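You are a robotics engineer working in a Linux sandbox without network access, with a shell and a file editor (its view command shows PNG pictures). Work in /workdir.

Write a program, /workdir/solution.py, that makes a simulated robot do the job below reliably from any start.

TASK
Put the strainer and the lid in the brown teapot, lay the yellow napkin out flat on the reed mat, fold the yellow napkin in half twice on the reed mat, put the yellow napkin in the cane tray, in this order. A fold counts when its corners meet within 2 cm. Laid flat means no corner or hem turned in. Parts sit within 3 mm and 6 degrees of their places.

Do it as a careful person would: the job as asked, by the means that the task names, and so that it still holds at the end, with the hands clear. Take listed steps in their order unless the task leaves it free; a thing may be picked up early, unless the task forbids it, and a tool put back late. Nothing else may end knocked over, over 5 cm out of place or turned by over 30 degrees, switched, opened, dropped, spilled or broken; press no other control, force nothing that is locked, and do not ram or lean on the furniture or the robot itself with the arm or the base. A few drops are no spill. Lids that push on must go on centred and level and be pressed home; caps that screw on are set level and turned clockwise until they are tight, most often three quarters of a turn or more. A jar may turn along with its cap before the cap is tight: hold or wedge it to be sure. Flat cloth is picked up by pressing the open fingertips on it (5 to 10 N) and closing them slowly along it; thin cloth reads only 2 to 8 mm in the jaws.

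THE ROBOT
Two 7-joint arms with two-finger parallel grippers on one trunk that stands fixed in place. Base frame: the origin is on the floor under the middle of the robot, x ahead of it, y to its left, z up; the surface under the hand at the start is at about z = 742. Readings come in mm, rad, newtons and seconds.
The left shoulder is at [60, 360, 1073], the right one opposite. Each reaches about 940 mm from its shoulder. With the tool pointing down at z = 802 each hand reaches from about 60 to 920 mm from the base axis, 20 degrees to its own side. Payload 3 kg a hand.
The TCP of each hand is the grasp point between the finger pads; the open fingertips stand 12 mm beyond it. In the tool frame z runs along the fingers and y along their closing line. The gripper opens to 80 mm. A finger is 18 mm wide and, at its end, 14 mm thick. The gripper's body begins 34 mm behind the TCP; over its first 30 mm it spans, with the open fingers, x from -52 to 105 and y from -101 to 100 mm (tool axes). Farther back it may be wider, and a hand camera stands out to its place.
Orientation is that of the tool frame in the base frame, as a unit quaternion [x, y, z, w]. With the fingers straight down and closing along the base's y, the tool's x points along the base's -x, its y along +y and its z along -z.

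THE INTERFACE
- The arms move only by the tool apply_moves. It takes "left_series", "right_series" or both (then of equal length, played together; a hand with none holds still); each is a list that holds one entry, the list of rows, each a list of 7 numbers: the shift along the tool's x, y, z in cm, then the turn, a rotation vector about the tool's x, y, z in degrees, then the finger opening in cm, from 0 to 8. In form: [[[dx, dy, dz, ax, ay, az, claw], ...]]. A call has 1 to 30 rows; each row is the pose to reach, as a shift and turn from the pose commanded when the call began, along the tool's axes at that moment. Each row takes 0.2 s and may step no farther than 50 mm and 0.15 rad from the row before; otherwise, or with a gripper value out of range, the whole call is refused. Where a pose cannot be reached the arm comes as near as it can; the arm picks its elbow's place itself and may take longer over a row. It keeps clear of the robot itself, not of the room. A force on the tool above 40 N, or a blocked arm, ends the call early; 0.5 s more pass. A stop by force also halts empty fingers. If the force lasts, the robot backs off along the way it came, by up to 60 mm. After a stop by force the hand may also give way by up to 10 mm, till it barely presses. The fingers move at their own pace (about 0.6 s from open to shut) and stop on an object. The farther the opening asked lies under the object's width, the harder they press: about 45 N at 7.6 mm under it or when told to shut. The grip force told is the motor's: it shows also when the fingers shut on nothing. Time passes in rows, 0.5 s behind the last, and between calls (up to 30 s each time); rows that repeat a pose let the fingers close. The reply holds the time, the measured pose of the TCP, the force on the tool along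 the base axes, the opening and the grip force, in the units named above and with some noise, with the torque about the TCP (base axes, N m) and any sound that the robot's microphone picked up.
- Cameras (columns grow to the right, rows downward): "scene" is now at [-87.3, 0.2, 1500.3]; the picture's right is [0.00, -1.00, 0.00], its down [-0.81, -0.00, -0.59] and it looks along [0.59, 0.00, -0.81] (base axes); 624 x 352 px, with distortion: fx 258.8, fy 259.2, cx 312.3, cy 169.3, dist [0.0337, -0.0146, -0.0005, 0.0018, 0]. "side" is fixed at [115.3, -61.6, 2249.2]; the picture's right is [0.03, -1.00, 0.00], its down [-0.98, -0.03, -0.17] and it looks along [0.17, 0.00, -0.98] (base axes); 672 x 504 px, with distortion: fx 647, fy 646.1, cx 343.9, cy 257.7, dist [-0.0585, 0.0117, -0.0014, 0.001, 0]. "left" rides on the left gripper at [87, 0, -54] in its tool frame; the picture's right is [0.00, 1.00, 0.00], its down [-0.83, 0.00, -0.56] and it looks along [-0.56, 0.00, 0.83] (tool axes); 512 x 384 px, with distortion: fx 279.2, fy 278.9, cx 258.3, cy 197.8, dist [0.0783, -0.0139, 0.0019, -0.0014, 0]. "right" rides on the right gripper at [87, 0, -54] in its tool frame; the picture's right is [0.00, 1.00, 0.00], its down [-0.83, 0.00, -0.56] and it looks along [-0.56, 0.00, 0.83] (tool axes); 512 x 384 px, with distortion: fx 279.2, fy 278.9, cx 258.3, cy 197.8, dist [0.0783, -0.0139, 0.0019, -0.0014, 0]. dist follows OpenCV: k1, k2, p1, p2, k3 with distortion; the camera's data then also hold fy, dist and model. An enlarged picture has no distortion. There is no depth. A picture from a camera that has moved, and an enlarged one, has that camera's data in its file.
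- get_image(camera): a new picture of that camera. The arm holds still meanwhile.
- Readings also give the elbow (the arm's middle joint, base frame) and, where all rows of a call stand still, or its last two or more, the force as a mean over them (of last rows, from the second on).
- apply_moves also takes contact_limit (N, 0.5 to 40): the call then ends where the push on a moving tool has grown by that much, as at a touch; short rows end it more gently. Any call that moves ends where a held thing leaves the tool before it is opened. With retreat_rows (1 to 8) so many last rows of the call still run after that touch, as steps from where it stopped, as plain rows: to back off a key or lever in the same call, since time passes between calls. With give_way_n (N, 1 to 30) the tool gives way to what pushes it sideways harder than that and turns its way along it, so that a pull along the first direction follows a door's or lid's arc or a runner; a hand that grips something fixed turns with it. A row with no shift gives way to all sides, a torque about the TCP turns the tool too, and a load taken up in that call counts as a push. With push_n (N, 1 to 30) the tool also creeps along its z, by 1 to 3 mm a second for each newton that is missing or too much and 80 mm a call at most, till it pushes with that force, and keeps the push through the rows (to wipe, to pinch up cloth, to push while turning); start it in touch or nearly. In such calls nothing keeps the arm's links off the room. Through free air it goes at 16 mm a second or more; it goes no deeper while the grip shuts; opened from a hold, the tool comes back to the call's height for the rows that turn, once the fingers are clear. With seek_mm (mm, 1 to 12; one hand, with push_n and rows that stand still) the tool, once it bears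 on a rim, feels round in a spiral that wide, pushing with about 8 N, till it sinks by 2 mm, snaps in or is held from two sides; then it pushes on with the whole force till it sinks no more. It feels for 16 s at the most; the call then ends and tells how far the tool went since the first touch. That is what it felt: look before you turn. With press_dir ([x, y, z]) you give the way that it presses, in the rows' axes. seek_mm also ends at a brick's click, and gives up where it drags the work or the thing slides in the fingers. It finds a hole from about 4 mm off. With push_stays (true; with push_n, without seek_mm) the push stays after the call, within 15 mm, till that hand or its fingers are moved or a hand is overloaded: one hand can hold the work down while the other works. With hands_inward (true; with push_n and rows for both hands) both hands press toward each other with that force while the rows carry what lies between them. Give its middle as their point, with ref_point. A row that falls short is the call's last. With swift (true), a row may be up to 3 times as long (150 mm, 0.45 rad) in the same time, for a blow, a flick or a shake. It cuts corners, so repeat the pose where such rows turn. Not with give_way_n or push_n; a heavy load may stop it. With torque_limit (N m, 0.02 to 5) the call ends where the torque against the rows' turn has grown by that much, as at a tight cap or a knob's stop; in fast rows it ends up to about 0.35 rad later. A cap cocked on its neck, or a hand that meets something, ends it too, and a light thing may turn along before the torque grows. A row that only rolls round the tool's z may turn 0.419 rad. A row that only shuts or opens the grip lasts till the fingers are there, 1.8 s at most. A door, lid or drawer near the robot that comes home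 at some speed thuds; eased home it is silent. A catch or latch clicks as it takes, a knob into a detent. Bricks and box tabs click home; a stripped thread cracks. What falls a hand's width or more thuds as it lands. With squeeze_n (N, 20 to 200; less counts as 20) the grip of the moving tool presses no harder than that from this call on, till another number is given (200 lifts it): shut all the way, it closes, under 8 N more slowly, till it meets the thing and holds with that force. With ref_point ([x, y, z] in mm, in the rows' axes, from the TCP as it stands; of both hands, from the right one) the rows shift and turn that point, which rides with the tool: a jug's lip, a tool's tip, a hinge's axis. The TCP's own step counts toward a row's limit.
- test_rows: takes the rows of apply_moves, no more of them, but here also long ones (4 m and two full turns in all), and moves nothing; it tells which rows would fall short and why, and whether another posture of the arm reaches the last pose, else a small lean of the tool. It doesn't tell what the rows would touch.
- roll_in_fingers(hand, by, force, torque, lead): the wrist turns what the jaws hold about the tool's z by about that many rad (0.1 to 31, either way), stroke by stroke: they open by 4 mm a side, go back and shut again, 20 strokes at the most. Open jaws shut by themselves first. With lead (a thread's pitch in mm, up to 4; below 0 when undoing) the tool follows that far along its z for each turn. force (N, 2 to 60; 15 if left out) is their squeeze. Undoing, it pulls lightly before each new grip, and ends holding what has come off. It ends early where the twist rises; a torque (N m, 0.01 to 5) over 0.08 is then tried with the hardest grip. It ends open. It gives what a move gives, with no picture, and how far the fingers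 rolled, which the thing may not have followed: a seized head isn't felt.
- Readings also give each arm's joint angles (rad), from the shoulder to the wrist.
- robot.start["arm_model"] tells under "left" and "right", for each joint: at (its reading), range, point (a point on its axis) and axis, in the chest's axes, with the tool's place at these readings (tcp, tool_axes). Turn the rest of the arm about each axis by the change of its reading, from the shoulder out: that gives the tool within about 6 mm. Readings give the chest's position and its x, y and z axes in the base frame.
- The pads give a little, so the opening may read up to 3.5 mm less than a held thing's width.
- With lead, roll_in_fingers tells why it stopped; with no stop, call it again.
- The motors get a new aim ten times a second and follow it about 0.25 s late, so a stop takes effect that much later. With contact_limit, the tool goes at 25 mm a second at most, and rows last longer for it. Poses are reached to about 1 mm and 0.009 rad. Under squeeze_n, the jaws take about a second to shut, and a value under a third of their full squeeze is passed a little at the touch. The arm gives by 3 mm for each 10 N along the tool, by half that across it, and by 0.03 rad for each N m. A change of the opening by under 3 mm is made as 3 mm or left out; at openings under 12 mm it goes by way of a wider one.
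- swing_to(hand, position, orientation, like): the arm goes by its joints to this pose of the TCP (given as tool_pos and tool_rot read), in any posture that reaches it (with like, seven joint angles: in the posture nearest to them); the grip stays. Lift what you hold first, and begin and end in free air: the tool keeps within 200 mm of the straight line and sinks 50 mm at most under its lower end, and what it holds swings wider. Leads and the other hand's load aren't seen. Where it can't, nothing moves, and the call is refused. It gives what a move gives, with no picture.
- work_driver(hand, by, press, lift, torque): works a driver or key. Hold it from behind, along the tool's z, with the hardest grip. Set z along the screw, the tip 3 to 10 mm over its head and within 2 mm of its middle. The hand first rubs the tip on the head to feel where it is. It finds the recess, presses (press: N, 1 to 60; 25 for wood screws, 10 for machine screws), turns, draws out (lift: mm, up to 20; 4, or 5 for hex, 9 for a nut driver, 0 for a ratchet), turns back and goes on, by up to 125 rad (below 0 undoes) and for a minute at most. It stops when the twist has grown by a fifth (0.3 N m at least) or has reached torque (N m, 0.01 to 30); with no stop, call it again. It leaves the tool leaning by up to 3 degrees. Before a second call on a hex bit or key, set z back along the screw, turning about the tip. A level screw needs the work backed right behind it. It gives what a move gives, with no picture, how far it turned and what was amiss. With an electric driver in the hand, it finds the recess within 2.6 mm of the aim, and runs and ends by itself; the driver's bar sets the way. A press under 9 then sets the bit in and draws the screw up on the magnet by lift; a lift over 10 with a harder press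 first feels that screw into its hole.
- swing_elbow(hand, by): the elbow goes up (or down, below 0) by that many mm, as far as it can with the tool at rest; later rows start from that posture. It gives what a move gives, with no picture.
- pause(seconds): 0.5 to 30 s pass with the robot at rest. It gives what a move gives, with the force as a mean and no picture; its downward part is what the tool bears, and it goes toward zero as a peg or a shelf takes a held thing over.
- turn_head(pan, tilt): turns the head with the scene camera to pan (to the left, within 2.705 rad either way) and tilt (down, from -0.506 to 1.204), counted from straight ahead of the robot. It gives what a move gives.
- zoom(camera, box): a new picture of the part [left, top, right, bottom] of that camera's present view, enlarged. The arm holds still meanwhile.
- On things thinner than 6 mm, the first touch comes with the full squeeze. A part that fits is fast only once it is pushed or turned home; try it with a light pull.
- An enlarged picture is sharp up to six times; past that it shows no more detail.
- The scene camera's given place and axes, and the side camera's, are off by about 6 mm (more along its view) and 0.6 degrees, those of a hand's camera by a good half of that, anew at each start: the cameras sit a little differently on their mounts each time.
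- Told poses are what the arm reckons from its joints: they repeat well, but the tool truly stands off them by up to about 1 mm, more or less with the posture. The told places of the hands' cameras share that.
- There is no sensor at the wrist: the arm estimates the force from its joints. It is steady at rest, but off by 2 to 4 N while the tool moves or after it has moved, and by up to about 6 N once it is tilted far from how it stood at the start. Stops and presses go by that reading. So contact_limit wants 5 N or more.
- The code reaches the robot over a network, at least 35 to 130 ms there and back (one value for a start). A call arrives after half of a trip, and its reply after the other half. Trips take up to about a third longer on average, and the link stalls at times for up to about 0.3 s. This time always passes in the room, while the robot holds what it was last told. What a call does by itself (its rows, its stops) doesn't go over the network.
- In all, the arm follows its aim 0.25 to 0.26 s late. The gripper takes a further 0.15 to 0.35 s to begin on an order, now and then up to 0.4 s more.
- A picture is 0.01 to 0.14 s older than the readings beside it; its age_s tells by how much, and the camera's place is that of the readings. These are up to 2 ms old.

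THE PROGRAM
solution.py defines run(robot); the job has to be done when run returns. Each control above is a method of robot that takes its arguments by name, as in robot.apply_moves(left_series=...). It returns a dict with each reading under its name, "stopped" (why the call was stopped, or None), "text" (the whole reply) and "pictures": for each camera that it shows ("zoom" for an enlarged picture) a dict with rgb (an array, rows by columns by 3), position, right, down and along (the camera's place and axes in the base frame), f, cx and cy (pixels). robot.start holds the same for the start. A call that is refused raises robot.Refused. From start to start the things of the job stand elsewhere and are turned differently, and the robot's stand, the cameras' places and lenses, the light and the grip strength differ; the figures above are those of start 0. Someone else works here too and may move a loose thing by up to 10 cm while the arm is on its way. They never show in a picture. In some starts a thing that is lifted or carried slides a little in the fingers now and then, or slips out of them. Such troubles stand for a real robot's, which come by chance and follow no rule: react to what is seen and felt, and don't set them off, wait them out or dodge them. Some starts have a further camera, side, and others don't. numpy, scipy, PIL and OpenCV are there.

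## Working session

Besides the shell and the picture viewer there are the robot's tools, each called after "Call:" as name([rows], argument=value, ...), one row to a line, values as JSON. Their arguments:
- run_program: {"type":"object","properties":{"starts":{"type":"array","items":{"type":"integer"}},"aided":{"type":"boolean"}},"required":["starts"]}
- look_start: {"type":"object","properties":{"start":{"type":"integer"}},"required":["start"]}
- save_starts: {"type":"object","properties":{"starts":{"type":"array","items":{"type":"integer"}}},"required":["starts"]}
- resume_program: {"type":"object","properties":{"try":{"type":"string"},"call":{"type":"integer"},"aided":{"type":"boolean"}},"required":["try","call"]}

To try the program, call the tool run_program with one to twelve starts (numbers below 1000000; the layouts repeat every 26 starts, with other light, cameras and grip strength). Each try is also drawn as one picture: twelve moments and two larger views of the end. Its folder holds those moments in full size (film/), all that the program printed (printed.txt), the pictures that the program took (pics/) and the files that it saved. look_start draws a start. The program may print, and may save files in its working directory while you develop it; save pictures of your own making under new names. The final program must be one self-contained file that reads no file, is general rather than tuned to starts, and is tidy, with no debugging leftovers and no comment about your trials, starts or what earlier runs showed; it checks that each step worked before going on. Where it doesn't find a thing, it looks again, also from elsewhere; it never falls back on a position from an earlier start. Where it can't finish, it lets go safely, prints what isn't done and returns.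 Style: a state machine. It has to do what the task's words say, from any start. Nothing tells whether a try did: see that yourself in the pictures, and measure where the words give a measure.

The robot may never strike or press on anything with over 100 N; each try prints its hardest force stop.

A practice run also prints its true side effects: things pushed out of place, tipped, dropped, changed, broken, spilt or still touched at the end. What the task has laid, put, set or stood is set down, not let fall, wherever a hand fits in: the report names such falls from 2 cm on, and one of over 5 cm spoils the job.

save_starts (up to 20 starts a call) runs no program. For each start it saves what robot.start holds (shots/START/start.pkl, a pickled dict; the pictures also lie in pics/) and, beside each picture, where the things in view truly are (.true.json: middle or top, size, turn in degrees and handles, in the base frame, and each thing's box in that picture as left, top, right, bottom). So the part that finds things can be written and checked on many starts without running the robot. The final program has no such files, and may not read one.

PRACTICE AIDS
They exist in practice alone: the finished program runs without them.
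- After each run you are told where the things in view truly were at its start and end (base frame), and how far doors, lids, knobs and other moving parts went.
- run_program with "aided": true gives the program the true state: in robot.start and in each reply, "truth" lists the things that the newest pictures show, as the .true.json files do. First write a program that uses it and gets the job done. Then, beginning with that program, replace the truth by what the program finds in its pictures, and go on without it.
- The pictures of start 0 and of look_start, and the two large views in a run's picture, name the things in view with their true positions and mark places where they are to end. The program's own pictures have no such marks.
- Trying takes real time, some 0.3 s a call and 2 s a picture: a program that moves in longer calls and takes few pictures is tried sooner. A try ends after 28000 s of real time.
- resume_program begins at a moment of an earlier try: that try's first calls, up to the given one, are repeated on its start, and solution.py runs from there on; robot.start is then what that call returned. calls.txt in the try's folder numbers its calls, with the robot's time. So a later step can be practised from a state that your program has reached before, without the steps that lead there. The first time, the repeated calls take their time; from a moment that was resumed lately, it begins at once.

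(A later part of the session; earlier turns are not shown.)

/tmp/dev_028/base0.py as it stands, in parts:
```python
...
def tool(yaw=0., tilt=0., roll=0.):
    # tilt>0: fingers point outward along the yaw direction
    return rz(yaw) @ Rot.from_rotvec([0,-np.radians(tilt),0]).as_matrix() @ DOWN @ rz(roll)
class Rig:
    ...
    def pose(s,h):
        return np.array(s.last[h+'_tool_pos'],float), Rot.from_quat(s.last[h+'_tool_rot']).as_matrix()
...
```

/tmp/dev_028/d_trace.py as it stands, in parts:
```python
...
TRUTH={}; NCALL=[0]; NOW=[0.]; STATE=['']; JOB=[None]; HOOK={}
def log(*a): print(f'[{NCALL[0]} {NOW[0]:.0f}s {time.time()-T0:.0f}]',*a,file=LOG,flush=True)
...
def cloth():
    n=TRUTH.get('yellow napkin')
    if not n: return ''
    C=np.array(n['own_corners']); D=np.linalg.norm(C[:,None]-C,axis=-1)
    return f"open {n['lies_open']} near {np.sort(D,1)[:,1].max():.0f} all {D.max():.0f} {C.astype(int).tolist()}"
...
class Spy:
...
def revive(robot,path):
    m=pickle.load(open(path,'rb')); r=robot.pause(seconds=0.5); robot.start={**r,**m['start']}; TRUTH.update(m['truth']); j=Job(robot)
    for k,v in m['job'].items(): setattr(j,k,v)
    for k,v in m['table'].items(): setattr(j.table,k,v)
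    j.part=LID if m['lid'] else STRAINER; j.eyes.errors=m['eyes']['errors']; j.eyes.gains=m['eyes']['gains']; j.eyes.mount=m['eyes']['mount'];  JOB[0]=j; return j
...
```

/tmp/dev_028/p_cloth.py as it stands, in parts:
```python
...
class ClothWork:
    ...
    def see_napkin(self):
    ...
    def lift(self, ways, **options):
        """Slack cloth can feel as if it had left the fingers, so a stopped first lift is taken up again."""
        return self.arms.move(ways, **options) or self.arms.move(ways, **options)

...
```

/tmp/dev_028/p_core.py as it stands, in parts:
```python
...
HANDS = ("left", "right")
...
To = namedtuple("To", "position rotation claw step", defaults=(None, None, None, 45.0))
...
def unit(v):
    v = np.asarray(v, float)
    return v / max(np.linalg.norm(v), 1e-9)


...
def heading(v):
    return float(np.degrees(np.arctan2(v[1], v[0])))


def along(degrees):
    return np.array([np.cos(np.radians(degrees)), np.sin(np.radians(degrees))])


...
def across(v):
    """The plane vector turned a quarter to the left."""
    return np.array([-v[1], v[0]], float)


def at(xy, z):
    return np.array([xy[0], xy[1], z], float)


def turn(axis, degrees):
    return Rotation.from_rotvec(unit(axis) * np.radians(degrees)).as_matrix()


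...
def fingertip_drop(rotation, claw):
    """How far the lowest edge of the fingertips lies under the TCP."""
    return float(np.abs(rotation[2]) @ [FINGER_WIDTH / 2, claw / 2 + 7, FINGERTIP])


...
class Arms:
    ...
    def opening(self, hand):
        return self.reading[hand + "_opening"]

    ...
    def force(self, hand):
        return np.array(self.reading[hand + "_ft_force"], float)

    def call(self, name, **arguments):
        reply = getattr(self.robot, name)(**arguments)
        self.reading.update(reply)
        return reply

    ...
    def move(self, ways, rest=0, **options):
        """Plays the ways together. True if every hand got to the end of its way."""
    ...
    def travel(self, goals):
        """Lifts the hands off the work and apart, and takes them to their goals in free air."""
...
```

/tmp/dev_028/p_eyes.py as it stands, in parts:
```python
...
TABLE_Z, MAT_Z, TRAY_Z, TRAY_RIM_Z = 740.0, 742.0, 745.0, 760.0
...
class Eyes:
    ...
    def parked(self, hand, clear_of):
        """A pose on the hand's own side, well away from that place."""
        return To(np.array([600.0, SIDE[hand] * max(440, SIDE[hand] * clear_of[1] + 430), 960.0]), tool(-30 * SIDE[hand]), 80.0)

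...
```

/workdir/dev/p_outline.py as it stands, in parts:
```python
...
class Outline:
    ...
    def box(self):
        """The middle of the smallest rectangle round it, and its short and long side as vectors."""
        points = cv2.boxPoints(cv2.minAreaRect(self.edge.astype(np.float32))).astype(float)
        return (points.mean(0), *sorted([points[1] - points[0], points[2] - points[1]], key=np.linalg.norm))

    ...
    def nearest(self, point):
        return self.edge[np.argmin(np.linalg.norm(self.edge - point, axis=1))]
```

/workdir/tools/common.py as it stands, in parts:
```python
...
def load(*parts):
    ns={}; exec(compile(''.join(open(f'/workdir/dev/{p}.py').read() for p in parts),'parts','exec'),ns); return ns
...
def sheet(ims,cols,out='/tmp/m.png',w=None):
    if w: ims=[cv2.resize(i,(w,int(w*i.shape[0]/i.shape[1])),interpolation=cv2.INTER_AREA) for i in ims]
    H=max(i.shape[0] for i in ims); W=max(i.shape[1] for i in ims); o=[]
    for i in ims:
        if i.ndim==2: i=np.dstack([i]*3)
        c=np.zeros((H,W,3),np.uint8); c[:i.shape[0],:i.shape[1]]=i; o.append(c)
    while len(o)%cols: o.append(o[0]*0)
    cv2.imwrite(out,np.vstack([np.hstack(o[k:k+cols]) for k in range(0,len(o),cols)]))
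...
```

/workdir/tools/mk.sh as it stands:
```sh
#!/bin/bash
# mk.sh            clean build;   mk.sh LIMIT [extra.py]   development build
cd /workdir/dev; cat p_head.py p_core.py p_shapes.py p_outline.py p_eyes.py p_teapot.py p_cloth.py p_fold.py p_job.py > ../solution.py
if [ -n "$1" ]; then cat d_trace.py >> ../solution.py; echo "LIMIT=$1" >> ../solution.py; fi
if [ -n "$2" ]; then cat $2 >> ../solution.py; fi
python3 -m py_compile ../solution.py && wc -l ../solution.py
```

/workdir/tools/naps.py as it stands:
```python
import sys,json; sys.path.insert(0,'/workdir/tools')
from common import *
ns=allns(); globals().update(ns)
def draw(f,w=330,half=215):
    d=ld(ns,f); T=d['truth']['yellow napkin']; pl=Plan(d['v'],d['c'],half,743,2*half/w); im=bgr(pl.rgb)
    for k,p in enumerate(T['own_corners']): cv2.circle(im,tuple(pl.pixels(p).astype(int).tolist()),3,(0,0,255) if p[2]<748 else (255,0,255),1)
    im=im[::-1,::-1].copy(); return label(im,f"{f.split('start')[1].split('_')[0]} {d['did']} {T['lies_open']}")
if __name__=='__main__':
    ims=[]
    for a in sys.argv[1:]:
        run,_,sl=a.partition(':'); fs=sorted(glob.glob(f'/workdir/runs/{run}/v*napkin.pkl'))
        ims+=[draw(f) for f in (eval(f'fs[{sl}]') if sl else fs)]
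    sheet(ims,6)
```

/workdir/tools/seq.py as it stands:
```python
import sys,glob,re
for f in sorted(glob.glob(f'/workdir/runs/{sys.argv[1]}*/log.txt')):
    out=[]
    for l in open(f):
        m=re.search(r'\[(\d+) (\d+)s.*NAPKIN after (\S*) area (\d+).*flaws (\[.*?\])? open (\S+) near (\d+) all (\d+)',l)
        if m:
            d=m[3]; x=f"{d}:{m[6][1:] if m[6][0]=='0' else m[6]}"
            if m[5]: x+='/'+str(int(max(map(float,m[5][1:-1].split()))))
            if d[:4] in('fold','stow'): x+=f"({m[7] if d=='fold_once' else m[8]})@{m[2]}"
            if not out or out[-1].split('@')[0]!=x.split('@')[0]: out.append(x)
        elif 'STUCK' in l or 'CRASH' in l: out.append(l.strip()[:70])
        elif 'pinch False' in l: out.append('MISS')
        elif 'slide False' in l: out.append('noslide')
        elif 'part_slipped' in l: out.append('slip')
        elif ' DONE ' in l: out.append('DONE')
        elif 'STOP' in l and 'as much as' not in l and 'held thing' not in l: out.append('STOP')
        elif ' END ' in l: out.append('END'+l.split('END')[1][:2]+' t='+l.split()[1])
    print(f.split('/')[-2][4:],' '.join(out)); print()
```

```bash
cd /workdir; python3 tools/seq.py 028 | cut -c1-800
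```

```text
start53 :.27 MISS drag:.31 drag:.4 lay:.61 lay:.91/5 iron4:.96/2 comb4:.96/-2 fold_once:.5(20)@264 fold_again:.25(48)@300 stow:.27(27)@332 DONE stow:.27(27)@336 drag:.39 lay:.47 lay:.93/5 iron7:.96/0 tauten:.97/0 fold_once:.5(23)@470 fold_again:.25(26)@507 STOP stow:.26(25)@537 DONE stow:.26(25)@541 MISS drag:.26 MISS drag:.26 MISS drag:.26 drag:.31 lay:.33 lay:.32 STOP lay:.5 END 2 t=711s

start55 :.23 drag:.32 lay:.45 lay:.77 lay:.93/17 comb0:.94/2 comb0:.94/1 tauten:.97/1 fold_once:.5(14)@308 fold_again:.3(114)@343 drag:.35 lay:.34 lay:.36 lay:.57 lay:.9/8 comb4:.93/8 iron4:.95/4 iron6:.9/12 iron6:.91/11 comb6:.94/1 tauten:.98/-1 fold_once:.5(6)@634 fold_again:.31(120)@670 drag:.6 END 2 t=725s

start59 :.22 drag:.44 lay:.71 lay:.96/6 comb2:.97/6 iron2:.97/5 comb2:.97/7 iron2:.97/6 tauten:.97/7 lay:.98/5 comb2:.98/-5 fold_once:.5(15)@314 fold_again:.26(28)@350 stow:.26(23)@385 DONE stow:.26(23)@386 [180 386s 1106] STUCK the napkin lies where no hand can take it END 2 t=389s

start61 :.23 drag:.44 lay:.58 lay:.9/12 comb3:.96/10 comb6:.95/9 iron7:.95/9 iron6:.96/6 comb7:.96/8 iron7:.96/6 comb7:.96/6 fold_once:.49(23)@299 fold_again:.25(27)@335 stow:.25(26)@369 DONE stow:.25(26)@371 drag:.27 drag:.28 drag:.57 lay:.6 MISS lay:.6 lay:.91/11 comb4:.95/0 tauten:.97/0 iron1:.94/-1 tauten:.98/-1 fold_once:.5(17)@615 fold_again:.34(136)@652 drag:.44 lay:.44 STOP MISS END 2 t=716s

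start63 slip :.23 drag:.34 lay:.62 lay:.71 lay:.93/8 comb6:.96/10 iron6:.97/3 iron0:.98/0 fold_once:.5(22)@315 fold_again:.33(162)@351 drag:.46 lay:.67 lay:.91/9 comb0:.94/6 iron0:.95/5 comb0:.95/1 iron6:.95/1 iron4:.97/-1 tauten:.97/-2 tauten:.99/-2 fold_once:.5(6)@553 fold_again:.35(180)@584 drag:.48 lay:.94/17 comb4:.95/13 iron4:.96/9 comb6:.97/4 END 2 t=704s

start66 :.22 drag:.42 lay:.71 MISS lay:.69 lay:.7 lay:.92/18 comb0:.95/6 comb4:.95/6 iron4:.95/3 iron5:.92/5 comb4:.95/4 iron6:.95/2 tauten:.96/0 fold_once:.49(36)@394 fold_again:.36(240)@426 drag:.34 lay:.41 lay:.43 lay:.46 lay:.52 lay:.6 lay:.91/50 comb3:.93/4 iron6:.89/40 iron3:.89/41 comb3:.91/42 iron3:.91/44 MISS lay:.88/16 END 2 t=709s

start67 slip :.23 drag:.35 MISS lay:.37 MISS lay:.4 lay:.59 MISS lay:.57 lay:.88/20 comb4:.95/-2 fold_once:.5(11)@318 fold_again:.33(200)@355 drag:.28 drag:.3 lay:.31 lay:.3 drag:.37 lay:.44 lay:.86/39 comb6:.87/28 iron6:.91/30 comb6:.9/29 iron6:.9/32 lay:.92/26 comb2:.92/25 iron2:.92/25 comb2:.94/24 comb6:.94/20 END 2 t=708s

start69 :.21 drag:.32 lay:.51 MISS lay:.48 lay:.83/2 iron7:.83/1 STOP tauten:.83/2 comb7:.9/10 comb0:.91/9 iron0:.92/5 comb0:.94/1 tauten:.96/1 fold_once:.5(12)@355 fold_again:.29(49)@385 MISS drag:.3 drag:.37 lay:.43 lay:.45 lay:.48 lay:.54 lay:.84/18 comb6:.93/5 comb2:.93/4 iron0:.95/3 comb2:.95/3 iron1:.95/-1 tauten:.98/-2 END 3 t=711s

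start70 :.22 drag:.44 lay:.56 lay:.9/5 comb4:.93/3 iron6:.89/7 iron6:.88/6 comb6:.92/1 tauten:.97/1 fold_once:.49(17)@322 fold_again:.26(50)@357 drag:.27 drag:.45 lay:.37 lay:.44 lay:.36 lay:.4 drag:.51 lay:.85/25 comb2:.92/3 iron7:.92/4 iron1:.92/18 iron2:.92/21 comb2:.92/15 iron2:.92/19 lay:.91/12 END 2 t=707s

start73 :.26 drag:.28 lay:.32 lay:.8 lay:.81/2 iron7:.81/8 iron1:.83/0 tauten:.84/0 tauten:.84/1 tauten:.84/19 iron1:.84/20 turn_round:.84/51 iron5:.84/51 turn_round:.84/20 turn_round:.85/19 comb7:.93/15 comb0:.94/15 iron0:.94/16 comb0:.95/15 iron0:.95/18 lay:.93/13 comb0:.95/-1 fold_once:.5(17)@532 fold_again:.3(107)@563 drag:.46 lay:.45 lay:.5 lay:.45 END 2 t=715s

start75 :.22 drag:.31 lay:.62 lay:.95/48 comb7:.96/47 STOP iron7:.96/6 comb4:.97/5 iron4:.98/2 tauten:.98/1 fold_once:.51(23)@308 fold_again:.26(32)@337 stow:.27(25)@369 DONE stow:.27(25)@370 drag:.24 lay:.24 drag:.23 drag:.37 lay:.42 lay:.92/22 comb0:.95/13 iron0:.91/19 comb0:.93/15 iron0:.9/24 lay:.92/22 comb0:.94/12 iron0:.91/21 comb0:.93/14 iron0:.89/19 END 2 t=712s

start77 slip slip :.25 drag:.45 lay:.77 lay:.79 lay:.97/5 iron5:.97/4 iron0:.97/5 turn_round:.96/6 comb7:.97/5 iron7:.97/5 comb7:.98/5 fold_once:.49(8)@365 fold_again:.33(171)@404 drag:.37 lay:.43 lay:.83/54 noslide turn_round:.85/42 comb0:.9/8 noslide turn_round:.92/13 comb0:.93/13 iron0:.93/12 comb0:.93/14 iron0:.93/13 lay:.94/16 noslide turn_round:.89/7 comb6:.92/5 iron3:.92/5 noslide turn_round:.94/4 turn_round:.95/6 comb7:.95/5 tauten:.95/5 iron7:.95/6 END 3 t=721s
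```

```bash
cd /workdir; cat tools/folds.py | head -30; cat > tools/folds.py <<'E'
import sys; sys.path.insert(0,'/workdir/tools')
from naps import *
# folds.py RUN kinds width cols [slice]: the first picture after each such step
ims=[]
for run in sorted(glob.glob(f'/workdir/runs/{sys.argv[1]}*')):
    last=None
    for f in sorted(glob.glob(run+'/v*napkin.pkl')):
        d=pickle.load(open(f,'rb'))
        if d['did']!=last and d['did'] in sys.argv[2].split(','): ims.append(f)
        last=d['did']
print(len(ims)); ims=eval(f"ims[{sys.argv[5] if len(sys.argv)>5 else ':'}]")
sheet([draw(f,int(sys.argv[3]),175) for f in ims],int(sys.argv[4]))
E
python3 tools/folds.py 028 fold_once,fold_again 240 8
```

```text
import sys; sys.path.insert(0,'/workdir/tools')
from naps import *
ims=[]; n=int(sys.argv[2]); W=int(sys.argv[3])
for run in sorted(sum((glob.glob(f'/workdir/runs/{a}*') for a in sys.argv[1].split(',')),[])):
    fs=sorted(glob.glob(run+'/v*napkin.pkl')); did=[pickle.load(open(f,'rb'))['did'] for f in fs]
    for k in range(1,len(fs)):
        if did[k]=='fold_once' and did[k-1]!='fold_once':
            row=[draw(fs[k-1],W,185),draw(fs[k],W,185)]+[draw(fs[j],W,115) for j in range(k+1,min(k-1+n,len(fs))) if did[j] in('fold_again','stow') and did[j-1] in('fold_once','fold_again') and did[j]!=did[j-1]]
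            ims+=(row+[row[0]*0]*n)[:n]
sheet(ims,int(sys.argv[4]))
32
```

```bash
cd /workdir; for f in runs/028*/log.txt; do awk -v F=${f:9:7} '/STATE fold_/{s=$NF} /STATE (check|spread|stow)/{s=""} s&&/ lift /{ $1=$2=$3=""; sub(/open.*/,""); printf "%s %s%s\n",F,s,$0 } /NAPKIN after fold/&&p{ match($0,/near [0-9]+ all [0-9]+/); print "      ->",substr($0,RSTART,RLENGTH); p=0} / fold True/{p=1}' $f; done | paste - - | cut -c1-120
```

```text
start53 fold_once   lift True [(1.8, 24.7), (1.8, 24.6)] 	      -> near 20 all 294
start53 fold_again   lift True [(2.2, 24.9), (1.8, 25.4)] 	      -> near 44 all 48
start53 fold_once   lift True [(2.0, 24.8), (2.0, 25.0)] 	      -> near 23 all 292
start53 fold_again   lift True [(2.2, 25.1), (2.0, 25.5)] 	      -> near 17 all 26
start55 fold_once   lift True [(1.8, 27.0), (1.8, 26.3)] 	      -> near 14 all 294
start55 fold_again   lift True [(1.8, 26.6), (2.0, 26.7)] 	      -> near 54 all 114
start55 fold_once   lift True [(2.2, 3.4), (1.8, 26.7)] 	      -> near 6 all 294
start55 fold_again   lift True [(1.8, 27.0), (1.8, 26.6)] 	      -> near 78 all 120
start59 fold_once   lift True [(1.8, 28.9), (1.8, 29.1)] 	      -> near 15 all 298
start59 fold_again   lift True [(2.1, 29.3), (1.8, 29.0)] 	      -> near 19 all 28
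start61 fold_once   lift True [(2.0, 22.7), (1.7, 24.2)] 	      -> near 23 all 293
start61 fold_again   lift True [(2.4, 23.9), (2.0, 8.5)] 	      -> near 19 all 27
start61 fold_once   lift True [(2.0, 24.0), (2.0, 24.6)] 	      -> near 17 all 299
start61 fold_again   lift True [(2.0, 24.2), (1.7, 23.4)] 	      -> near 24 all 136
start63 fold_once   lift True [(1.9, 30.8), (1.9, 30.5)] 	      -> near 22 all 294
start63 fold_again   lift True [(1.6, 31.1), (1.6, 30.6)] 	      -> near 68 all 162
start63 fold_once   lift True [(1.9, 30.8), (1.9, 31.1)] 	      -> near 6 all 297
start63 fold_again   lift True [(1.6, 30.9), (1.6, 31.2)] 	      -> near 87 all 180
start66 fold_once   lift True [(1.5, 34.0), (1.8, 33.9)] 	      -> near 36 all 292
start66 fold_again   lift True [(2.0, 34.0), (1.8, 34.0)] 	      -> near 56 all 240
start67 fold_once   lift True [(1.7, 33.0), (1.7, 32.7)] 	      -> near 11 all 294
start67 fold_again   lift True [(1.7, 33.0), (1.7, 32.9)] 	      -> near 69 all 200
start69 fold_once   lift True [(1.9, 30.0), (1.9, 30.0)] 	      -> near 12 all 296
start69 fold_again   lift True [(1.9, 30.3), (2.0, 29.6)] 	      -> near 28 all 49
start69 fold_once   lift True [(1.9, 29.8), (2.0, 29.9)] 	start70 fold_once   lift True [(1.8, 33.7), (1.8, 33.3)] 
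      -> near 17 all 293	start70 fold_again   lift True [(1.9, 34.5), (1.8, 34.3)] 
      -> near 26 all 50	start73 fold_once   lift True [(1.9, 37.3), (1.7, 36.9)] 
      -> near 17 all 300	start73 fold_again   lift True [(1.9, 36.6), (1.7, 37.4)] 
      -> near 44 all 107	start75 fold_once   lift True [(1.9, 39.3), (1.9, 39.1)] 
      -> near 23 all 299	start75 fold_again   lift True [(1.9, 39.3), (1.9, 38.9)] 
      -> near 23 all 32	start77 fold_once   lift True [(1.8, 24.7), (1.8, 25.2)] 
      -> near 8 all 290	start77 fold_again   lift True [(1.8, 24.3), (1.8, 25.4)] 
      -> near 34 all 171	start77 fold_once   lift True [(1.8, 24.7), (1.8, 25.3)] 
```

View /tmp/m.png

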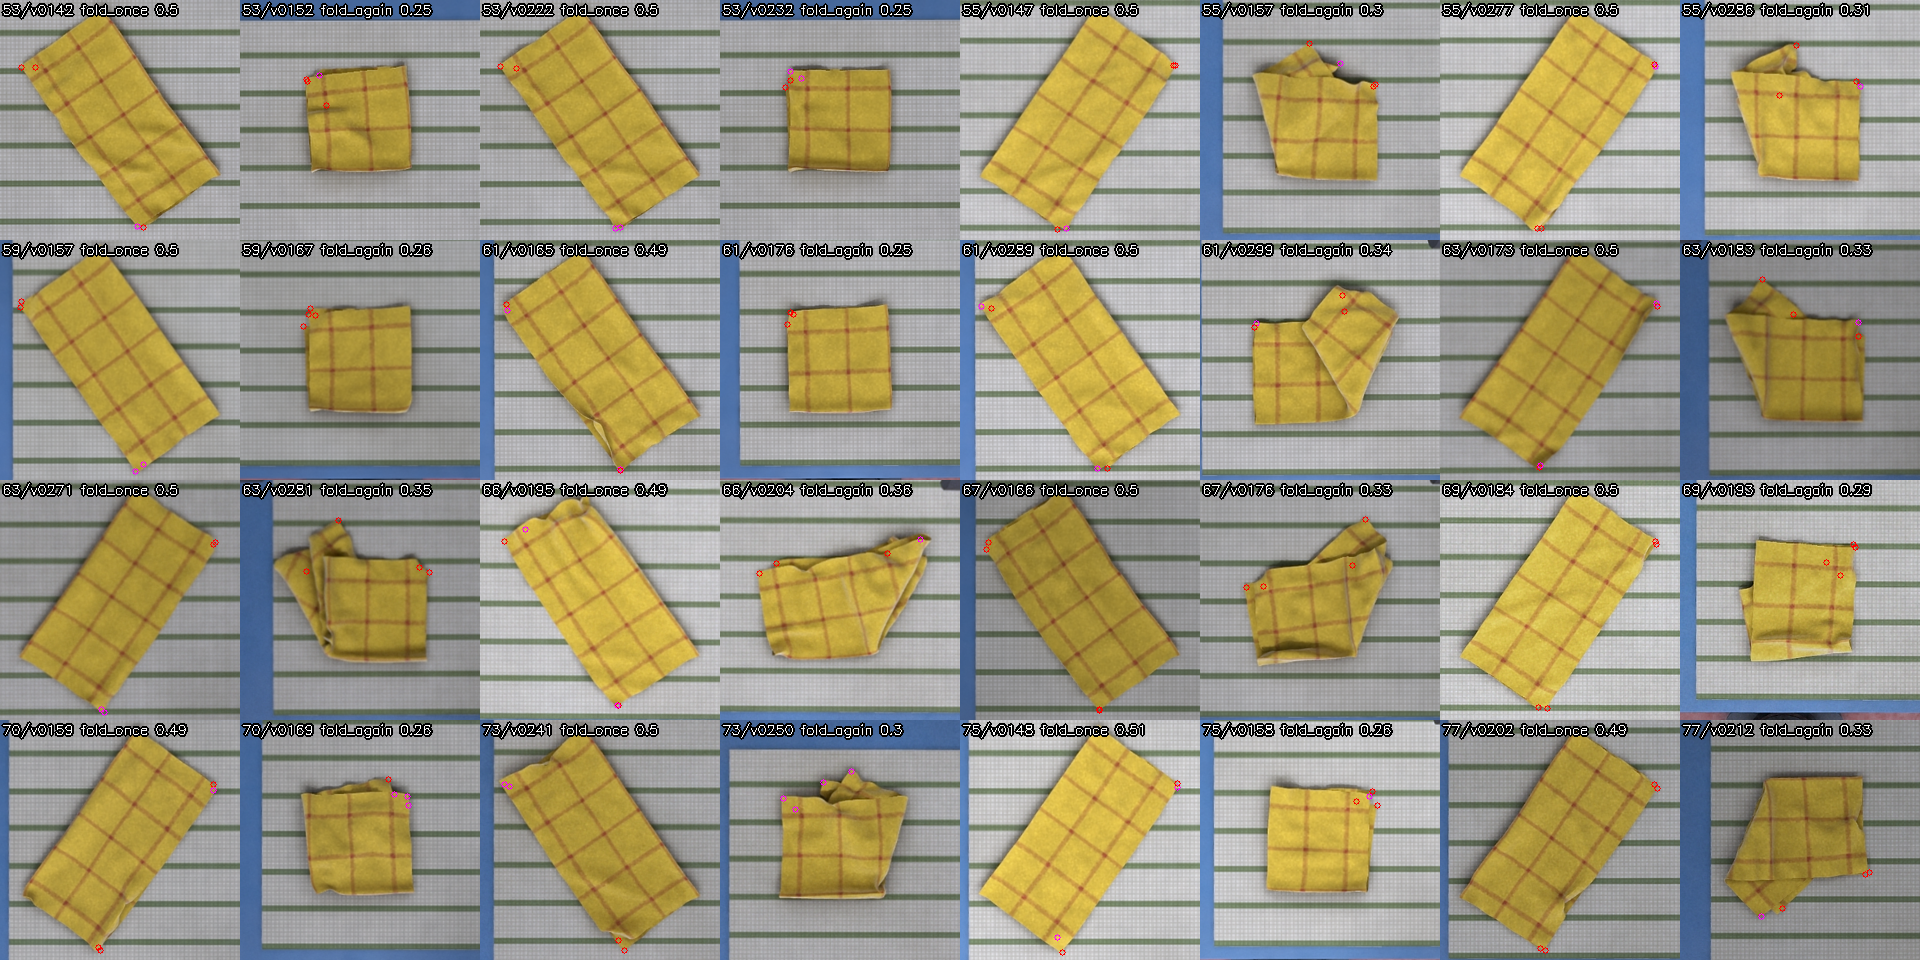

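```bash
cd /workdir; cat > tools/drawn.py <<'E'
import sys,glob,re,numpy as np
np.set_printoptions(precision=0,suppress=True,linewidth=200)
def corners(l): return np.array(eval(l[l.index('[['):].split(']]')[0]+']]'),float)
for f in sorted(glob.glob(f'/workdir/runs/{sys.argv[1]}*/log.txt')):
    L=open(f).read().split('\n'); st=None
    for i,l in enumerate(L):
        if 'STATE' in l: st=l.split()[-1]; A=[]
        if st in('fold_once','fold_again') and '     at' in l: A.append(corners(l))
        if st in('fold_once','fold_again') and ' fold True' in l:
            d=np.array([float(x) for x in re.findall(r'\[([^\]]*)\]',l)[-1].split()]); s=np.array([-d[1],d[0]]); C=A[-1]
            mv=np.linalg.norm((A[1]-A[0])[:,:2],axis=1)
            if st=='fold_once':
                ps=min((((0,1),(3,2)),((0,3),(1,2))),key=lambda ps:sum(np.linalg.norm(C[a]-C[b]) for a,b in ps))
                e=[np.array([(C[a]-C[b])[:2]@-d,(C[a]-C[b])[:2]@s]) for a,b in ps]
                print(f[18:25],'1 drawn',mv,'perp/side',*e,'z',C[:,2]-742,'z0',A[0][:,2]-742,'diag',round(np.linalg.norm(A[0][0]-A[0][2])-np.linalg.norm(A[0][1]-A[0][3])))
            else: print(f[18:25],'    2 drawn',mv,'perp',(C[:,:2]-C[:,:2].mean(0))@-d,'side',(C[:,:2]-C[:,:2].mean(0))@s)
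E
python3 tools/drawn.py 028; ls dev_old; ls runs | cut -d_ -f1 | uniq -c | tr '\n' ' '
```

```text
start53 1 drawn [15. 16. 16. 17.] perp/side [-6. -7.] [-16. -12.] z [1. 4. 1. 9.] z0 [1. 1. 1. 9.] diag 9
start53     2 drawn [16. 13. 14. 16.] perp [  6.  14.  10. -30.] side [-11.   6. -12.  16.]
start53 1 drawn [10. 14. 16. 15.] perp/side [-5. -3.] [-16. -17.] z [8. 5. 3. 9.] z0 [1. 3. 1. 4.] diag 11
start53     2 drawn [14. 12. 13. 17.] perp [ -1.   1.  12. -12.] side [-2. 13. -2. -9.]
start55 1 drawn [18. 15. 11. 18.] perp/side [-2.  1.] [10. -9.] z [5. 1. 1. 6.] z0 [3. 1. 9. 3.] diag -8
start55     2 drawn [13.  9. 13. 16.] perp [-22.  37.   9. -25.] side [ 38. -59. -13.  35.]
start55 1 drawn [14. 17. 15. 15.] perp/side [-5.  4.] [3. 1.] z [3. 6. 4. 1.] z0 [ 1.  2.  2. 13.] diag 9
start55     2 drawn [14. 20. 11. 11.] perp [-14.  -6.  46. -27.] side [ 54.  48. -38. -64.]
start59 1 drawn [17. 14. 13. 17.] perp/side [15. -1.] [ 7. -6.] z [6. 6. 1. 3.] z0 [2. 1. 5. 3.] diag 9
start59     2 drawn [17. 14. 16. 18.] perp [-15.   1.  11.   2.] side [-8.  8.  2. -2.]
start61 1 drawn [14. 17. 16. 15.] perp/side [-3.  8.] [ 1. -2.] z [ 1. 23. 14.  1.] z0 [ 6. 13. 10.  3.] diag -3
start61     2 drawn [13. 14. 16. 16.] perp [  6.   3. -12.   3.] side [-2.  4. -6.  4.]
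start61 1 drawn [18. 18. 14. 16.] perp/side [ 9. 11.] [12.  9.] z [ 8. 10.  1.  1.] z0 [ 2. 11.  2.  7.] diag 13
start61     2 drawn [12. 16.  9.  8.] perp [-13. -19.   4.  28.] side [-63. -65.  66.  63.]
start63 1 drawn [13. 17. 17. 13.] perp/side [0. 4.] [4. 2.] z [ 1. 23. 16.  4.] z0 [ 1. 20. 10.  2.] diag -5
start63     2 drawn [14. 16. 12.  9.] perp [ -2. -34. -14.  49.] side [-36.  58.  58. -81.]
start63 1 drawn [15. 16. 16. 15.] perp/side [ 1. -4.] [-6. -2.] z [1. 2. 7. 6.] z0 [7. 1. 3. 1.] diag 5
start63     2 drawn [12. 12. 18. 18.] perp [ 54. -14. -22. -20.] side [-52.  67.  82. -98.]
start66 1 drawn [16. 14. 16. 16.] perp/side [-2. -1.] [-35.  -5.] z [ 1. 10.  3.  8.] z0 [1. 1. 6. 7.] diag 12
start66     2 drawn [14. 13. 16. 15.] perp [  6.  26. -24.  -8.] side [  76.  122. -112.  -86.]
start67 1 drawn [14. 15. 17. 15.] perp/side [-9.  6.] [0. 1.] z [4. 1. 2. 1.] z0 [1. 1. 1. 1.] diag 1
start67     2 drawn [13. 16. 18. 16.] perp [ 65. -32. -33.  -1.] side [ 86. -63. -88.  66.]
start69 1 drawn [12. 14. 13. 18.] perp/side [-3. -3.] [11. -6.] z [2. 1. 2. 1.] z0 [2. 3. 3. 1.] diag -5
start69     2 drawn [15. 13. 17. 21.] perp [ 15.  18.  -7. -27.] side [ 17.  14. -25.  -5.]
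start69 1 drawn [16. 18. 14. 14.] perp/side [ 2. -1.] [5. 6.] z [1. 9. 9. 1.] z0 [ 1.  4.  1. 15.] diag 7
start70 1 drawn [13. 17. 16. 15.] perp/side [-6. -8.] [-5. -1.] z [ 1. 15.  3.  2.] z0 [3. 8. 1. 1.] diag 6
start70     2 drawn [10. 14. 15. 13.] perp [ 22.  -4. -16.  -2.] side [-17.  11.  13.  -7.]
start73 1 drawn [16. 14. 17. 18.] perp/side [  3. -17.] [-5. -7.] z [ 1. 10. 19.  2.] z0 [4. 3. 3. 2.] diag 14
start73     2 drawn [10.  6. 16.  9.] perp [ 12.  28. -12. -27.] side [ 14.  56. -44. -26.]
start75 1 drawn [17. 17. 15. 12.] perp/side [19. 13.] [4. 5.] z [4. 7. 1. 8.] z0 [1. 6. 6. 1.] diag 32
start75     2 drawn [18. 19. 14. 17.] perp [-10.   4.  10.  -4.] side [ 13.   1.   5. -18.]
start77 1 drawn [14. 19. 16. 15.] perp/side [-6. -2.] [-8.  1.] z [2. 5. 4. 3.] z0 [1. 3. 1. 1.] diag 3
start77     2 drawn [ 8. 16. 17. 14.] perp [ 22. -28. -30.  34.] side [ 54. -67. -73.  85.]
start77 1 drawn [13. 18. 15. 15.] perp/side [-8. -3.] [ 0. -1.] z [6. 8. 6. 5.] z0 [1. 6. 4. 1.] diag 7
base0.py
d_draw.py
d_job.py
d_log.py
d_resume.py
e1.py
e2.py
e3.py
e4.py
e5.py
e6.py
p_core.py
p_outline.py
p_shapes.py
queue.txt
t1.py
x1.py
x2.py
x3.py
x4.py
x5.py
      1 003       6 004       4 005       9 006       1 007      12 008      12 009       1 010       1 011       1 012       1 013       1 014       1 015       8 016      12 017      12 018       1 019      12 020       1 021       1 022       1 023       1 024       1 025       1 026       1 027      12 028 
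```

```bash
cd /workdir; cat tools/snaps.py; grep -h -A3 "STATE stow" runs/028*/log.txt | grep lift | cut -c1-60; cat > dev/x_lab.py <<'E'

def snap(j,tag,hands=HANDS):
    for h in hands:
        r=j.arms.call('get_image',camera=h); cv2.imwrite(f's{NCALL[0]:03d}_{tag}_{h}.png',r['pictures'][h]['rgb'][:,:,::-1])
hands_=hands
def C4(): return np.array(TRUTH['yellow napkin']['own_corners'],float)
def after1(robot):
    j=revive(Spy(robot),'/workdir/runs/018_start9/memo0171_look_at_smoothing.pkl'); j.cures=np.zeros(8,int)
    j.crease_side=along(55.); j.top=[0,3]; j.folds=1; j.napkin_at=np.array([608.,-8]); STATE[0]='lab'; return j
def flat9(robot):
    j=revive(Spy(robot),'/workdir/runs/018_start9/memo0171_look_at_smoothing.pkl'); j.cures=np.zeros(8,int); STATE[0]='lab'; return j
def zsnap(j,tag,h,w=96):
    r=j.arms.call('zoom',camera=h,box=[256-w,int(310-w*.75),256+w,min(int(310+w*.75),384)]); cv2.imwrite(f's{NCALL[0]:03d}_{tag}_{h}.png',r['pictures']['zoom']['rgb'][:,:,::-1])
    log('SNAP',tag,j.arms.pose(h)[0],j.arms.force(h),'o',j.arms.opening(h),cloth())
E
cat dev/x_lab.py > dev/x_exp.py; cat >> dev/x_exp.py <<'E'
def run(robot):
    j=after1(robot); a=j.arms; n=j.see_napkin(); mid,short,long=n.box(); d=unit(short)*np.sign(short@j.crease_side); s=across(d); h='right'
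    for k,(off,claw,depth,inset) in enumerate(((-105,34,4,18),(-40,50,3,18),(30,66,3,18),(100,26,4,18))):
        n=j.see_napkin(); edge=n.nearest(n.middle-d*75+s*off); spot=edge+inset*d; R=tool(heading(d),14)
        P=lambda z:at(spot,MAT_Z+z+fingertip_drop(R,0))
        a.travel({h:To(P(135),R,claw),'left':j.eyes.parked('left',spot)})
        a.move({h:[To(P(30)),To(P(6),step=14),To(P(-depth),step=2.5)]},rest=1); tag=f'c{claw}'
        for c0,c1 in ((claw,claw*.55),(claw*.55,12),(12,0)):
            a.move({h:[To(claw=c) for c in np.linspace(c0,c1,4)[1:]]},rest=1); zsnap(j,f'{tag}_{c1:.0f}',h,80)
        j.lift({h:[To(P(5),step=3),To(P(20),step=8)]},rest=1); zsnap(j,tag+'_up20',h,80)
        j.lift({h:[To(P(45),step=8)]},rest=1); zsnap(j,tag+'_up45',h,80)
        a.move({h:[To(P(6),step=12),To(P(-1),step=3)]+[To(claw=c) for c in np.linspace(0,claw+4,6)[1:]]+[To(),To(P(30),step=10)]}); zsnap(j,tag+'_off',h,80)
    j.see_napkin()
E
tools/mk.sh 700 x_exp.py
```

```text
import sys; sys.path.insert(0,'/workdir/tools')
from common import *
fs=sorted(sum((glob.glob(f'/workdir/runs/{a}') for a in sys.argv[1].split(',')),[]))
cols=int(sys.argv[2]); w=int(sys.argv[3]) if len(sys.argv)>3 else 380
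sheet([label(cv2.resize(cv2.imread(f),(w,w*3//4),interpolation=cv2.INTER_AREA),f.split('start')[1].replace('.png','')) for f in fs],cols)
[172 364s 1019]    lift True [(2.4, 12.4)] open 0.24 near 18
[181 347s 1071]    lift True [(2.7, 24.3)] open 0.22 near 20
[163 350s 1022]    lift True [(1.9, 39.5)] open 0.25 near 23
1637 ../solution.py
```

Call:
resume_program(try="022_start9", call=183, aided=true)

```text
start 9: the program ran to its end; ended at 491 s after 69 calls; force stops 0; side effects: none; picture: runs/029_start9/film.png
truly, at the start (base frame, mm): teapot strainer middle [791.0, 246.0, 768.0], turned -126.0 degrees; brown teapot lid middle [676.0, 387.0, 756.0], turned 84.0 degrees; yellow napkin middle [511.0, 308.0, 761.0], its own corners [[429.0, 308.0, 741.0], [483.0, 249.0, 741.0], [607.0, 260.0, 757.0], [477.0, 340.0, 777.0]], 23% lying open; reed mat top [565.0, -70.0, 742.0], turned 0.0 degrees; tea tray top [547.0, -420.0, 745.0], turned -90.0 degrees
truly, at the end (base frame, mm): teapot strainer middle [670.0, -423.0, 808.0], turned -125.0 degrees; brown teapot lid middle [669.0, -424.0, 846.0], turned 84.0 degrees; yellow napkin middle [595.0, -54.0, 749.0], its own corners [[630.0, -176.0, 743.0], [616.0, -160.0, 743.0], [483.0, -89.0, 743.0], [469.0, -73.0, 744.0]], 41% lying open; reed mat top [565.0, -70.0, 742.0], turned 0.0 degrees; tea tray top [547.0, -420.0, 745.0], turned -90.0 degrees
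```

```bash
cd /workdir; python3 tools/snaps.py '029*/s0*.png' 6 320; grep SNAP runs/029*/log.txt | cut -d' ' -f5- | sed 's/open.*all [0-9]*//' | cut -c1-150
```

```text
c34_19 [ 650.8 -130.4  757.6] [-1.5 -0.8 13.5] o 18.7  [[671, -162, 745], [665, -154, 742], [440, -1, 743], [448, -9, 745]]
c34_12 [ 650.3 -130.2  757.6] [-2.1 -0.4 11.8] o 10.5  [[666, -161, 744], [662, -152, 742], [440, -3, 743], [448, -11, 745]]
c34_0 [ 650.5 -130.3  758. ] [-1.4  0.3  2.2] o 3.4  [[665, -163, 745], [662, -153, 742], [444, -8, 743], [452, -16, 745]]
c34_up20 [ 648.2 -130.1  775. ] [-1.4  0.  -0.5] o 2.4  [[662, -159, 743], [664, -146, 743], [444, -8, 743], [452, -16, 745]]
c34_up45 [ 648.6 -130.8  800.5] [-1.5  1.6  0.5] o 2.4  [[659, -155, 761], [658, -141, 761], [448, -13, 743], [456, -21, 745]]
c34_off [ 648.  -130.6  784.8] [-2.3  1.2  0. ] o 37.7  [[674, -172, 743], [676, -159, 743], [444, -7, 743], [452, -16, 745]]
c50_28 [ 603.  -100.   757.7] [-1.4  0.  11.4] o 27.2  [[661, -172, 743], [662, -160, 743], [447, -20, 743], [456, -28, 745]]
c50_12 [ 604.  -100.1  758.2] [-1.3 -0.7 13.2] o 11.6  [[651, -170, 743], [652, -159, 743], [449, -26, 743], [460, -41, 743]]
c50_0 [ 603.8 -100.   758.1] [-1.3  0.9 11.7] o 2.7  [[645, -167, 743], [652, -150, 743], [449, -26, 743], [462, -44, 743]]
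c50_up20 [ 601.6 -100.2  775.2] [-1.3  1.3  0.2] o 2.7  [[638, -166, 743], [640, -152, 743], [448, -26, 743], [461, -44, 743]]
c50_up45 [ 601.4 -100.   800. ] [ 1.2 -0.4 -2.1] o 2.7  [[620, -158, 743], [608, -138, 743], [449, -26, 743], [465, -48, 743]]
c50_off [ 602.  -100.6  785.2] [-1.7 -1.6 -1.5] o 54.1  [[645, -179, 743], [626, -157, 743], [448, -26, 743], [464, -47, 743]]
c66_36 [543.7 -60.4 758. ] [ 0.1 -0.1  9. ] o 34.7  [[646, -182, 743], [625, -161, 743], [462, -45, 743], [477, -59, 744]]
c66_12 [543.8 -60.5 758.1] [-1.6 -1.6 12.7] o 11.2  [[637, -182, 743], [618, -163, 743], [473, -60, 743], [489, -70, 746]]
c66_0 [543.7 -59.8 758.1] [-1.8  0.3 12. ] o 4.4  [[635, -182, 743], [617, -163, 743], [476, -66, 743], [488, -66, 748]]
c66_up20 [542.2 -61.3 775.5] [-0.7  0.6 -0.8] o 3.7  [[635, -182, 743], [617, -163, 743], [480, -79, 743], [493, -76, 746]]
c66_up45 [542.5 -61.6 800.4] [-0.7 -1.1 -0.5] o 3.7  [[629, -181, 743], [613, -164, 743], [506, -100, 744], [512, -91, 753]]
c66_off [542.6 -61.2 785.4] [-0.8 -0.7 -0.2] o 70.0  [[630, -176, 743], [616, -160, 743], [484, -90, 743], [472, -72, 744]]
c26_14 [486.1 -33.7 757.3] [-1.2 -2.1 12.6] o 12.6  [[630, -176, 743], [616, -160, 743], [479, -82, 743], [468, -66, 749]]
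c26_12 [485.9 -33.2 757.3] [-2.7 -1.6 15.8] o 12.6  [[630, -176, 743], [616, -160, 743], [479, -81, 743], [469, -66, 749]]
c26_0 [485.7 -33.5 757.5] [-1.8  0.1 14.7] o 1.7  [[630, -176, 743], [616, -160, 743], [475, -79, 743], [466, -62, 751]]
c26_up20 [483.7 -34.5 775.3] [-0.4  0.9 -0.1] o 1.7  [[630, -176, 743], [616, -160, 743], [471, -79, 743], [463, -64, 768]]
c26_up45 [484.1 -34.2 800.3] [-2.2  0.6 -0.9] o 1.7  [[630, -176, 743], [616, -161, 743], [470, -79, 743], [463, -64, 793]]
c26_off [484.  -34.6 784.7] [-1.  -0.9 -1.2] o 29.6  [[630, -176, 743], [616, -160, 743], [483, -89, 743], [469, -73, 744]]
```

View /tmp/m.png

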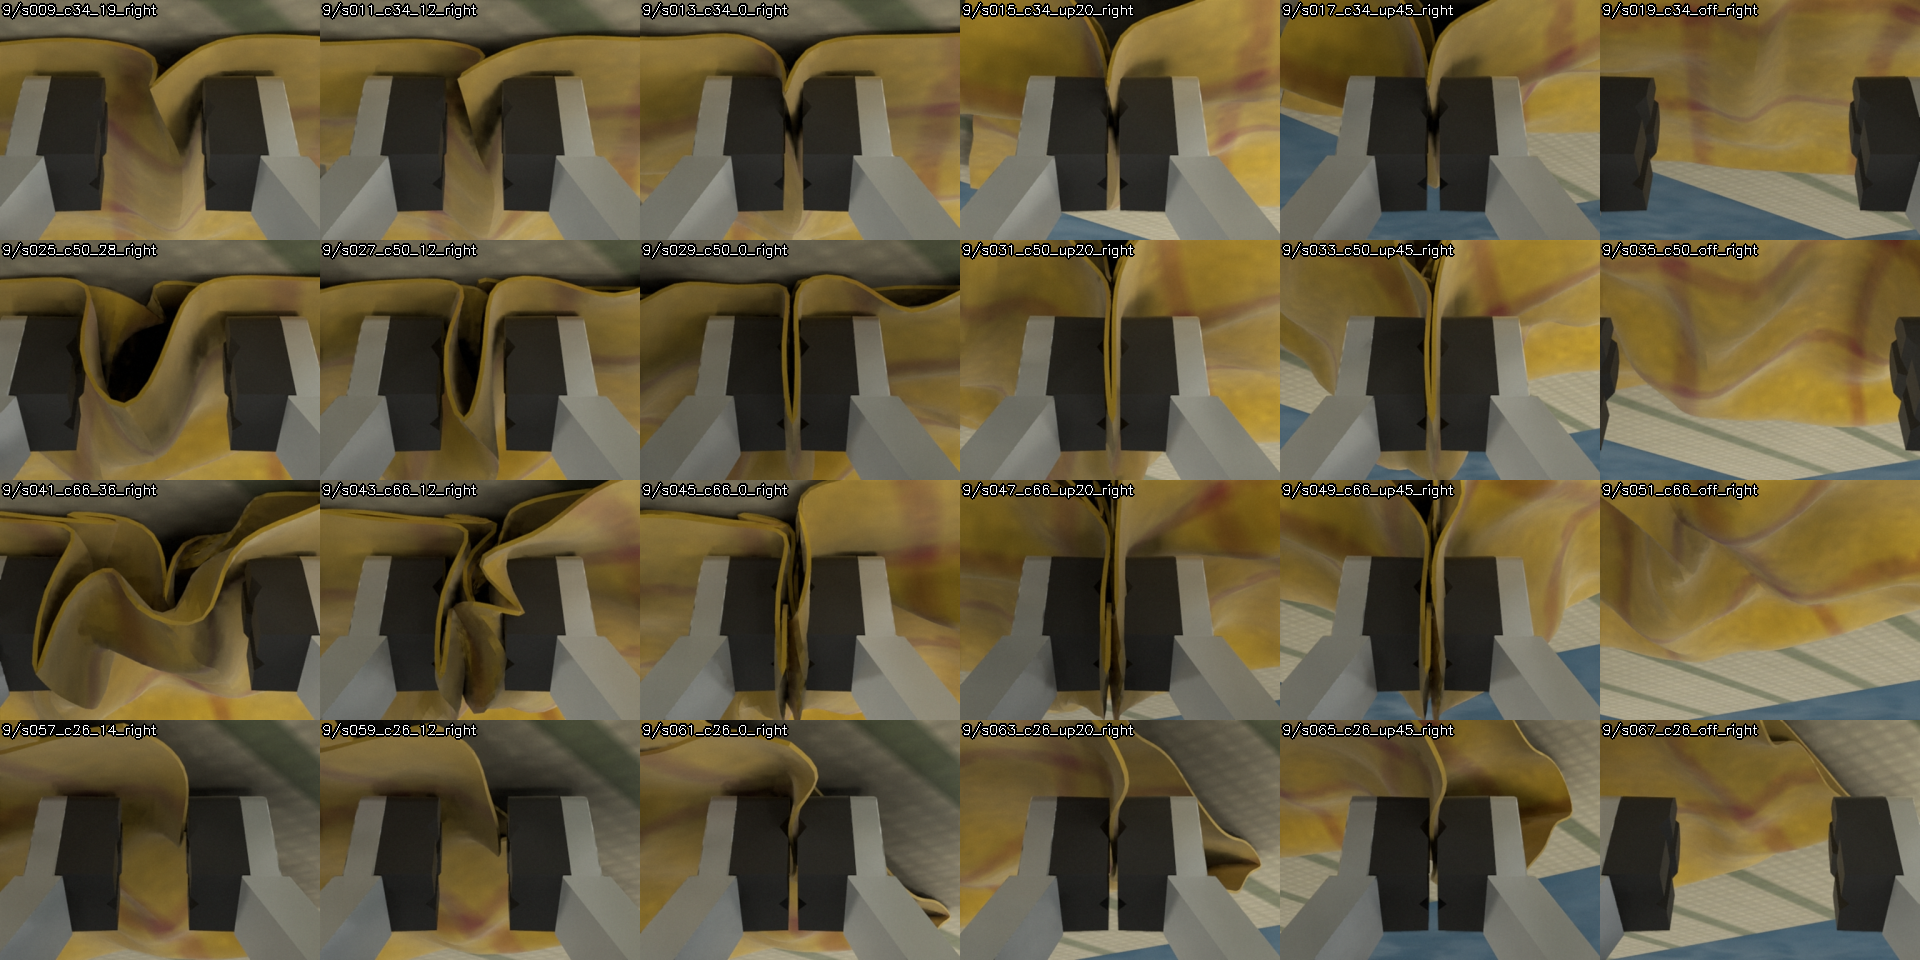

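```bash
cd /workdir; cat >> dev/x_lab.py <<'E'
def variant():
    p='/workdir/dev/queue.txt'; q=open(p).read().split(); open(p,'w').write(' '.join(q[1:])); log('VARIANT',q[0]); return q[0]
E
cat dev/x_lab.py > dev/x_exp.py; cat >> dev/x_exp.py <<'E'
def run(robot):
    j=after1(robot); a=j.arms; n=j.see_napkin(); mid,short,long=n.box(); d=unit(short)*np.sign(short@j.crease_side); s=across(d); h='right'; v=variant()
    if v=='A':
      for off,claw,depth,inset,tilt,rep in ((-85,40,3,14,0,2),(0,40,10,14,0,1),(85,40,1.5,14,0,1)):
        n=j.see_napkin(); edge=n.nearest(n.middle-d*75+s*off); spot=edge+inset*d; R=tool(heading(d),tilt)
        P=lambda z:at(spot,MAT_Z+z+fingertip_drop(R,0))
        a.travel({h:To(P(135),R,claw),'left':j.eyes.parked('left',spot)})
        a.move({h:[To(P(30)),To(P(6),step=14),To(P(-depth),step=2.5)]},rest=1); tag=f'c{claw}d{depth}'
        for c0,c1 in ((claw,claw-15),(claw-15,13),(13,0)):
            a.move({h:[To(claw=c) for c in (np.arange(c0-3,c1-.1,-3) if c1 else [0,0]) for _ in range(rep)]},rest=1); zsnap(j,f'{tag}_{c1:.0f}',h,80)
        j.lift({h:[To(P(5),step=3),To(P(20),step=8)]},rest=1); zsnap(j,tag+'_up20',h,80)
        j.lift({h:[To(P(45),step=8)]},rest=1); zsnap(j,tag+'_up45',h,80)
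        a.move({h:[To(P(6),step=12),To(P(-1),step=3)]+[To(claw=c) for c in np.linspace(0,claw+4,6)[1:]]+[To(),To(P(30),step=10)]}); zsnap(j,tag+'_off',h,80)
    else:
      for off,deep,depth,lean in {'B':((-125,30,3,2),(0,30,3,5),(125,30,3,0)),'C':((-125,20,3,3),(0,40,3,3),(125,20,6,3))}[v]:
        n=j.see_napkin(); edge=n.nearest(n.middle-d*75+s*off); claw=deep+16; R=turn(at(across(-d),0),lean)@tool(heading(d)-90)
        pin=edge+deep*d; P=lambda c,z:at(pin-d*c/2,MAT_Z+z+fingertip_drop(R,c))
        a.travel({h:To(P(claw,135),R,claw),'left':j.eyes.parked('left',pin)})
        a.move({h:[To(P(claw,30)),To(P(claw,6),step=14),To(P(claw,-depth),step=2.5)]},rest=1); tag=f'e{deep}d{depth}l{lean}'
        for c0,c1 in ((claw,deep-6),(deep-6,12),(12,0)):
            a.move({h:[To(P(c,-depth),claw=c) for c in (np.linspace(c0,c1,max(int((c0-c1)/3.1),1)+1)[1:] if c1 else [0,0])]},rest=1); zsnap(j,f'{tag}_{c1:.0f}',h,80)
        j.lift({h:[To(P(0,5),step=3),To(P(0,20),step=8)]},rest=1); zsnap(j,tag+'_up20',h,80)
        j.lift({h:[To(P(0,45)+at(d,0)*8,step=8)]},rest=1); zsnap(j,tag+'_up45',h,130)
        a.move({h:[To(P(0,6),step=12),To(P(0,0),step=3)]+[To(P(c,0.5),claw=c) for c in np.linspace(0,claw+4,6)[1:]]+[To(),To(P(claw,30),step=10)]}); zsnap(j,tag+'_off',h,80)
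    j.see_napkin()
E
echo A B C > dev/queue.txt; tools/mk.sh 700 x_exp.py
```

```text
1651 ../solution.py
```

Call:
resume_program(try="022_start9", call=183, aided=true)

```text
start 9: the program ran to its end; ended at 470 s after 53 calls; force stops 0; side effects: none; picture: runs/030_start9/film.png
truly, at the start (base frame, mm): teapot strainer middle [791.0, 246.0, 768.0], turned -126.0 degrees; brown teapot lid middle [676.0, 387.0, 756.0], turned 84.0 degrees; yellow napkin middle [511.0, 308.0, 761.0], its own corners [[429.0, 308.0, 741.0], [483.0, 249.0, 741.0], [607.0, 260.0, 757.0], [477.0, 340.0, 777.0]], 23% lying open; reed mat top [565.0, -70.0, 742.0], turned 0.0 degrees; tea tray top [547.0, -420.0, 745.0], turned -90.0 degrees
truly, at the end (base frame, mm): teapot strainer middle [670.0, -423.0, 808.0], turned -125.0 degrees; brown teapot lid middle [669.0, -424.0, 846.0], turned 84.0 degrees; yellow napkin middle [586.0, -41.0, 747.0], its own corners [[635.0, -182.0, 743.0], [640.0, -171.0, 743.0], [443.0, -19.0, 743.0], [446.0, -39.0, 743.0]], 46% lying open; reed mat top [565.0, -70.0, 742.0], turned 0.0 degrees; tea tray top [547.0, -420.0, 745.0], turned -90.0 degrees
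```

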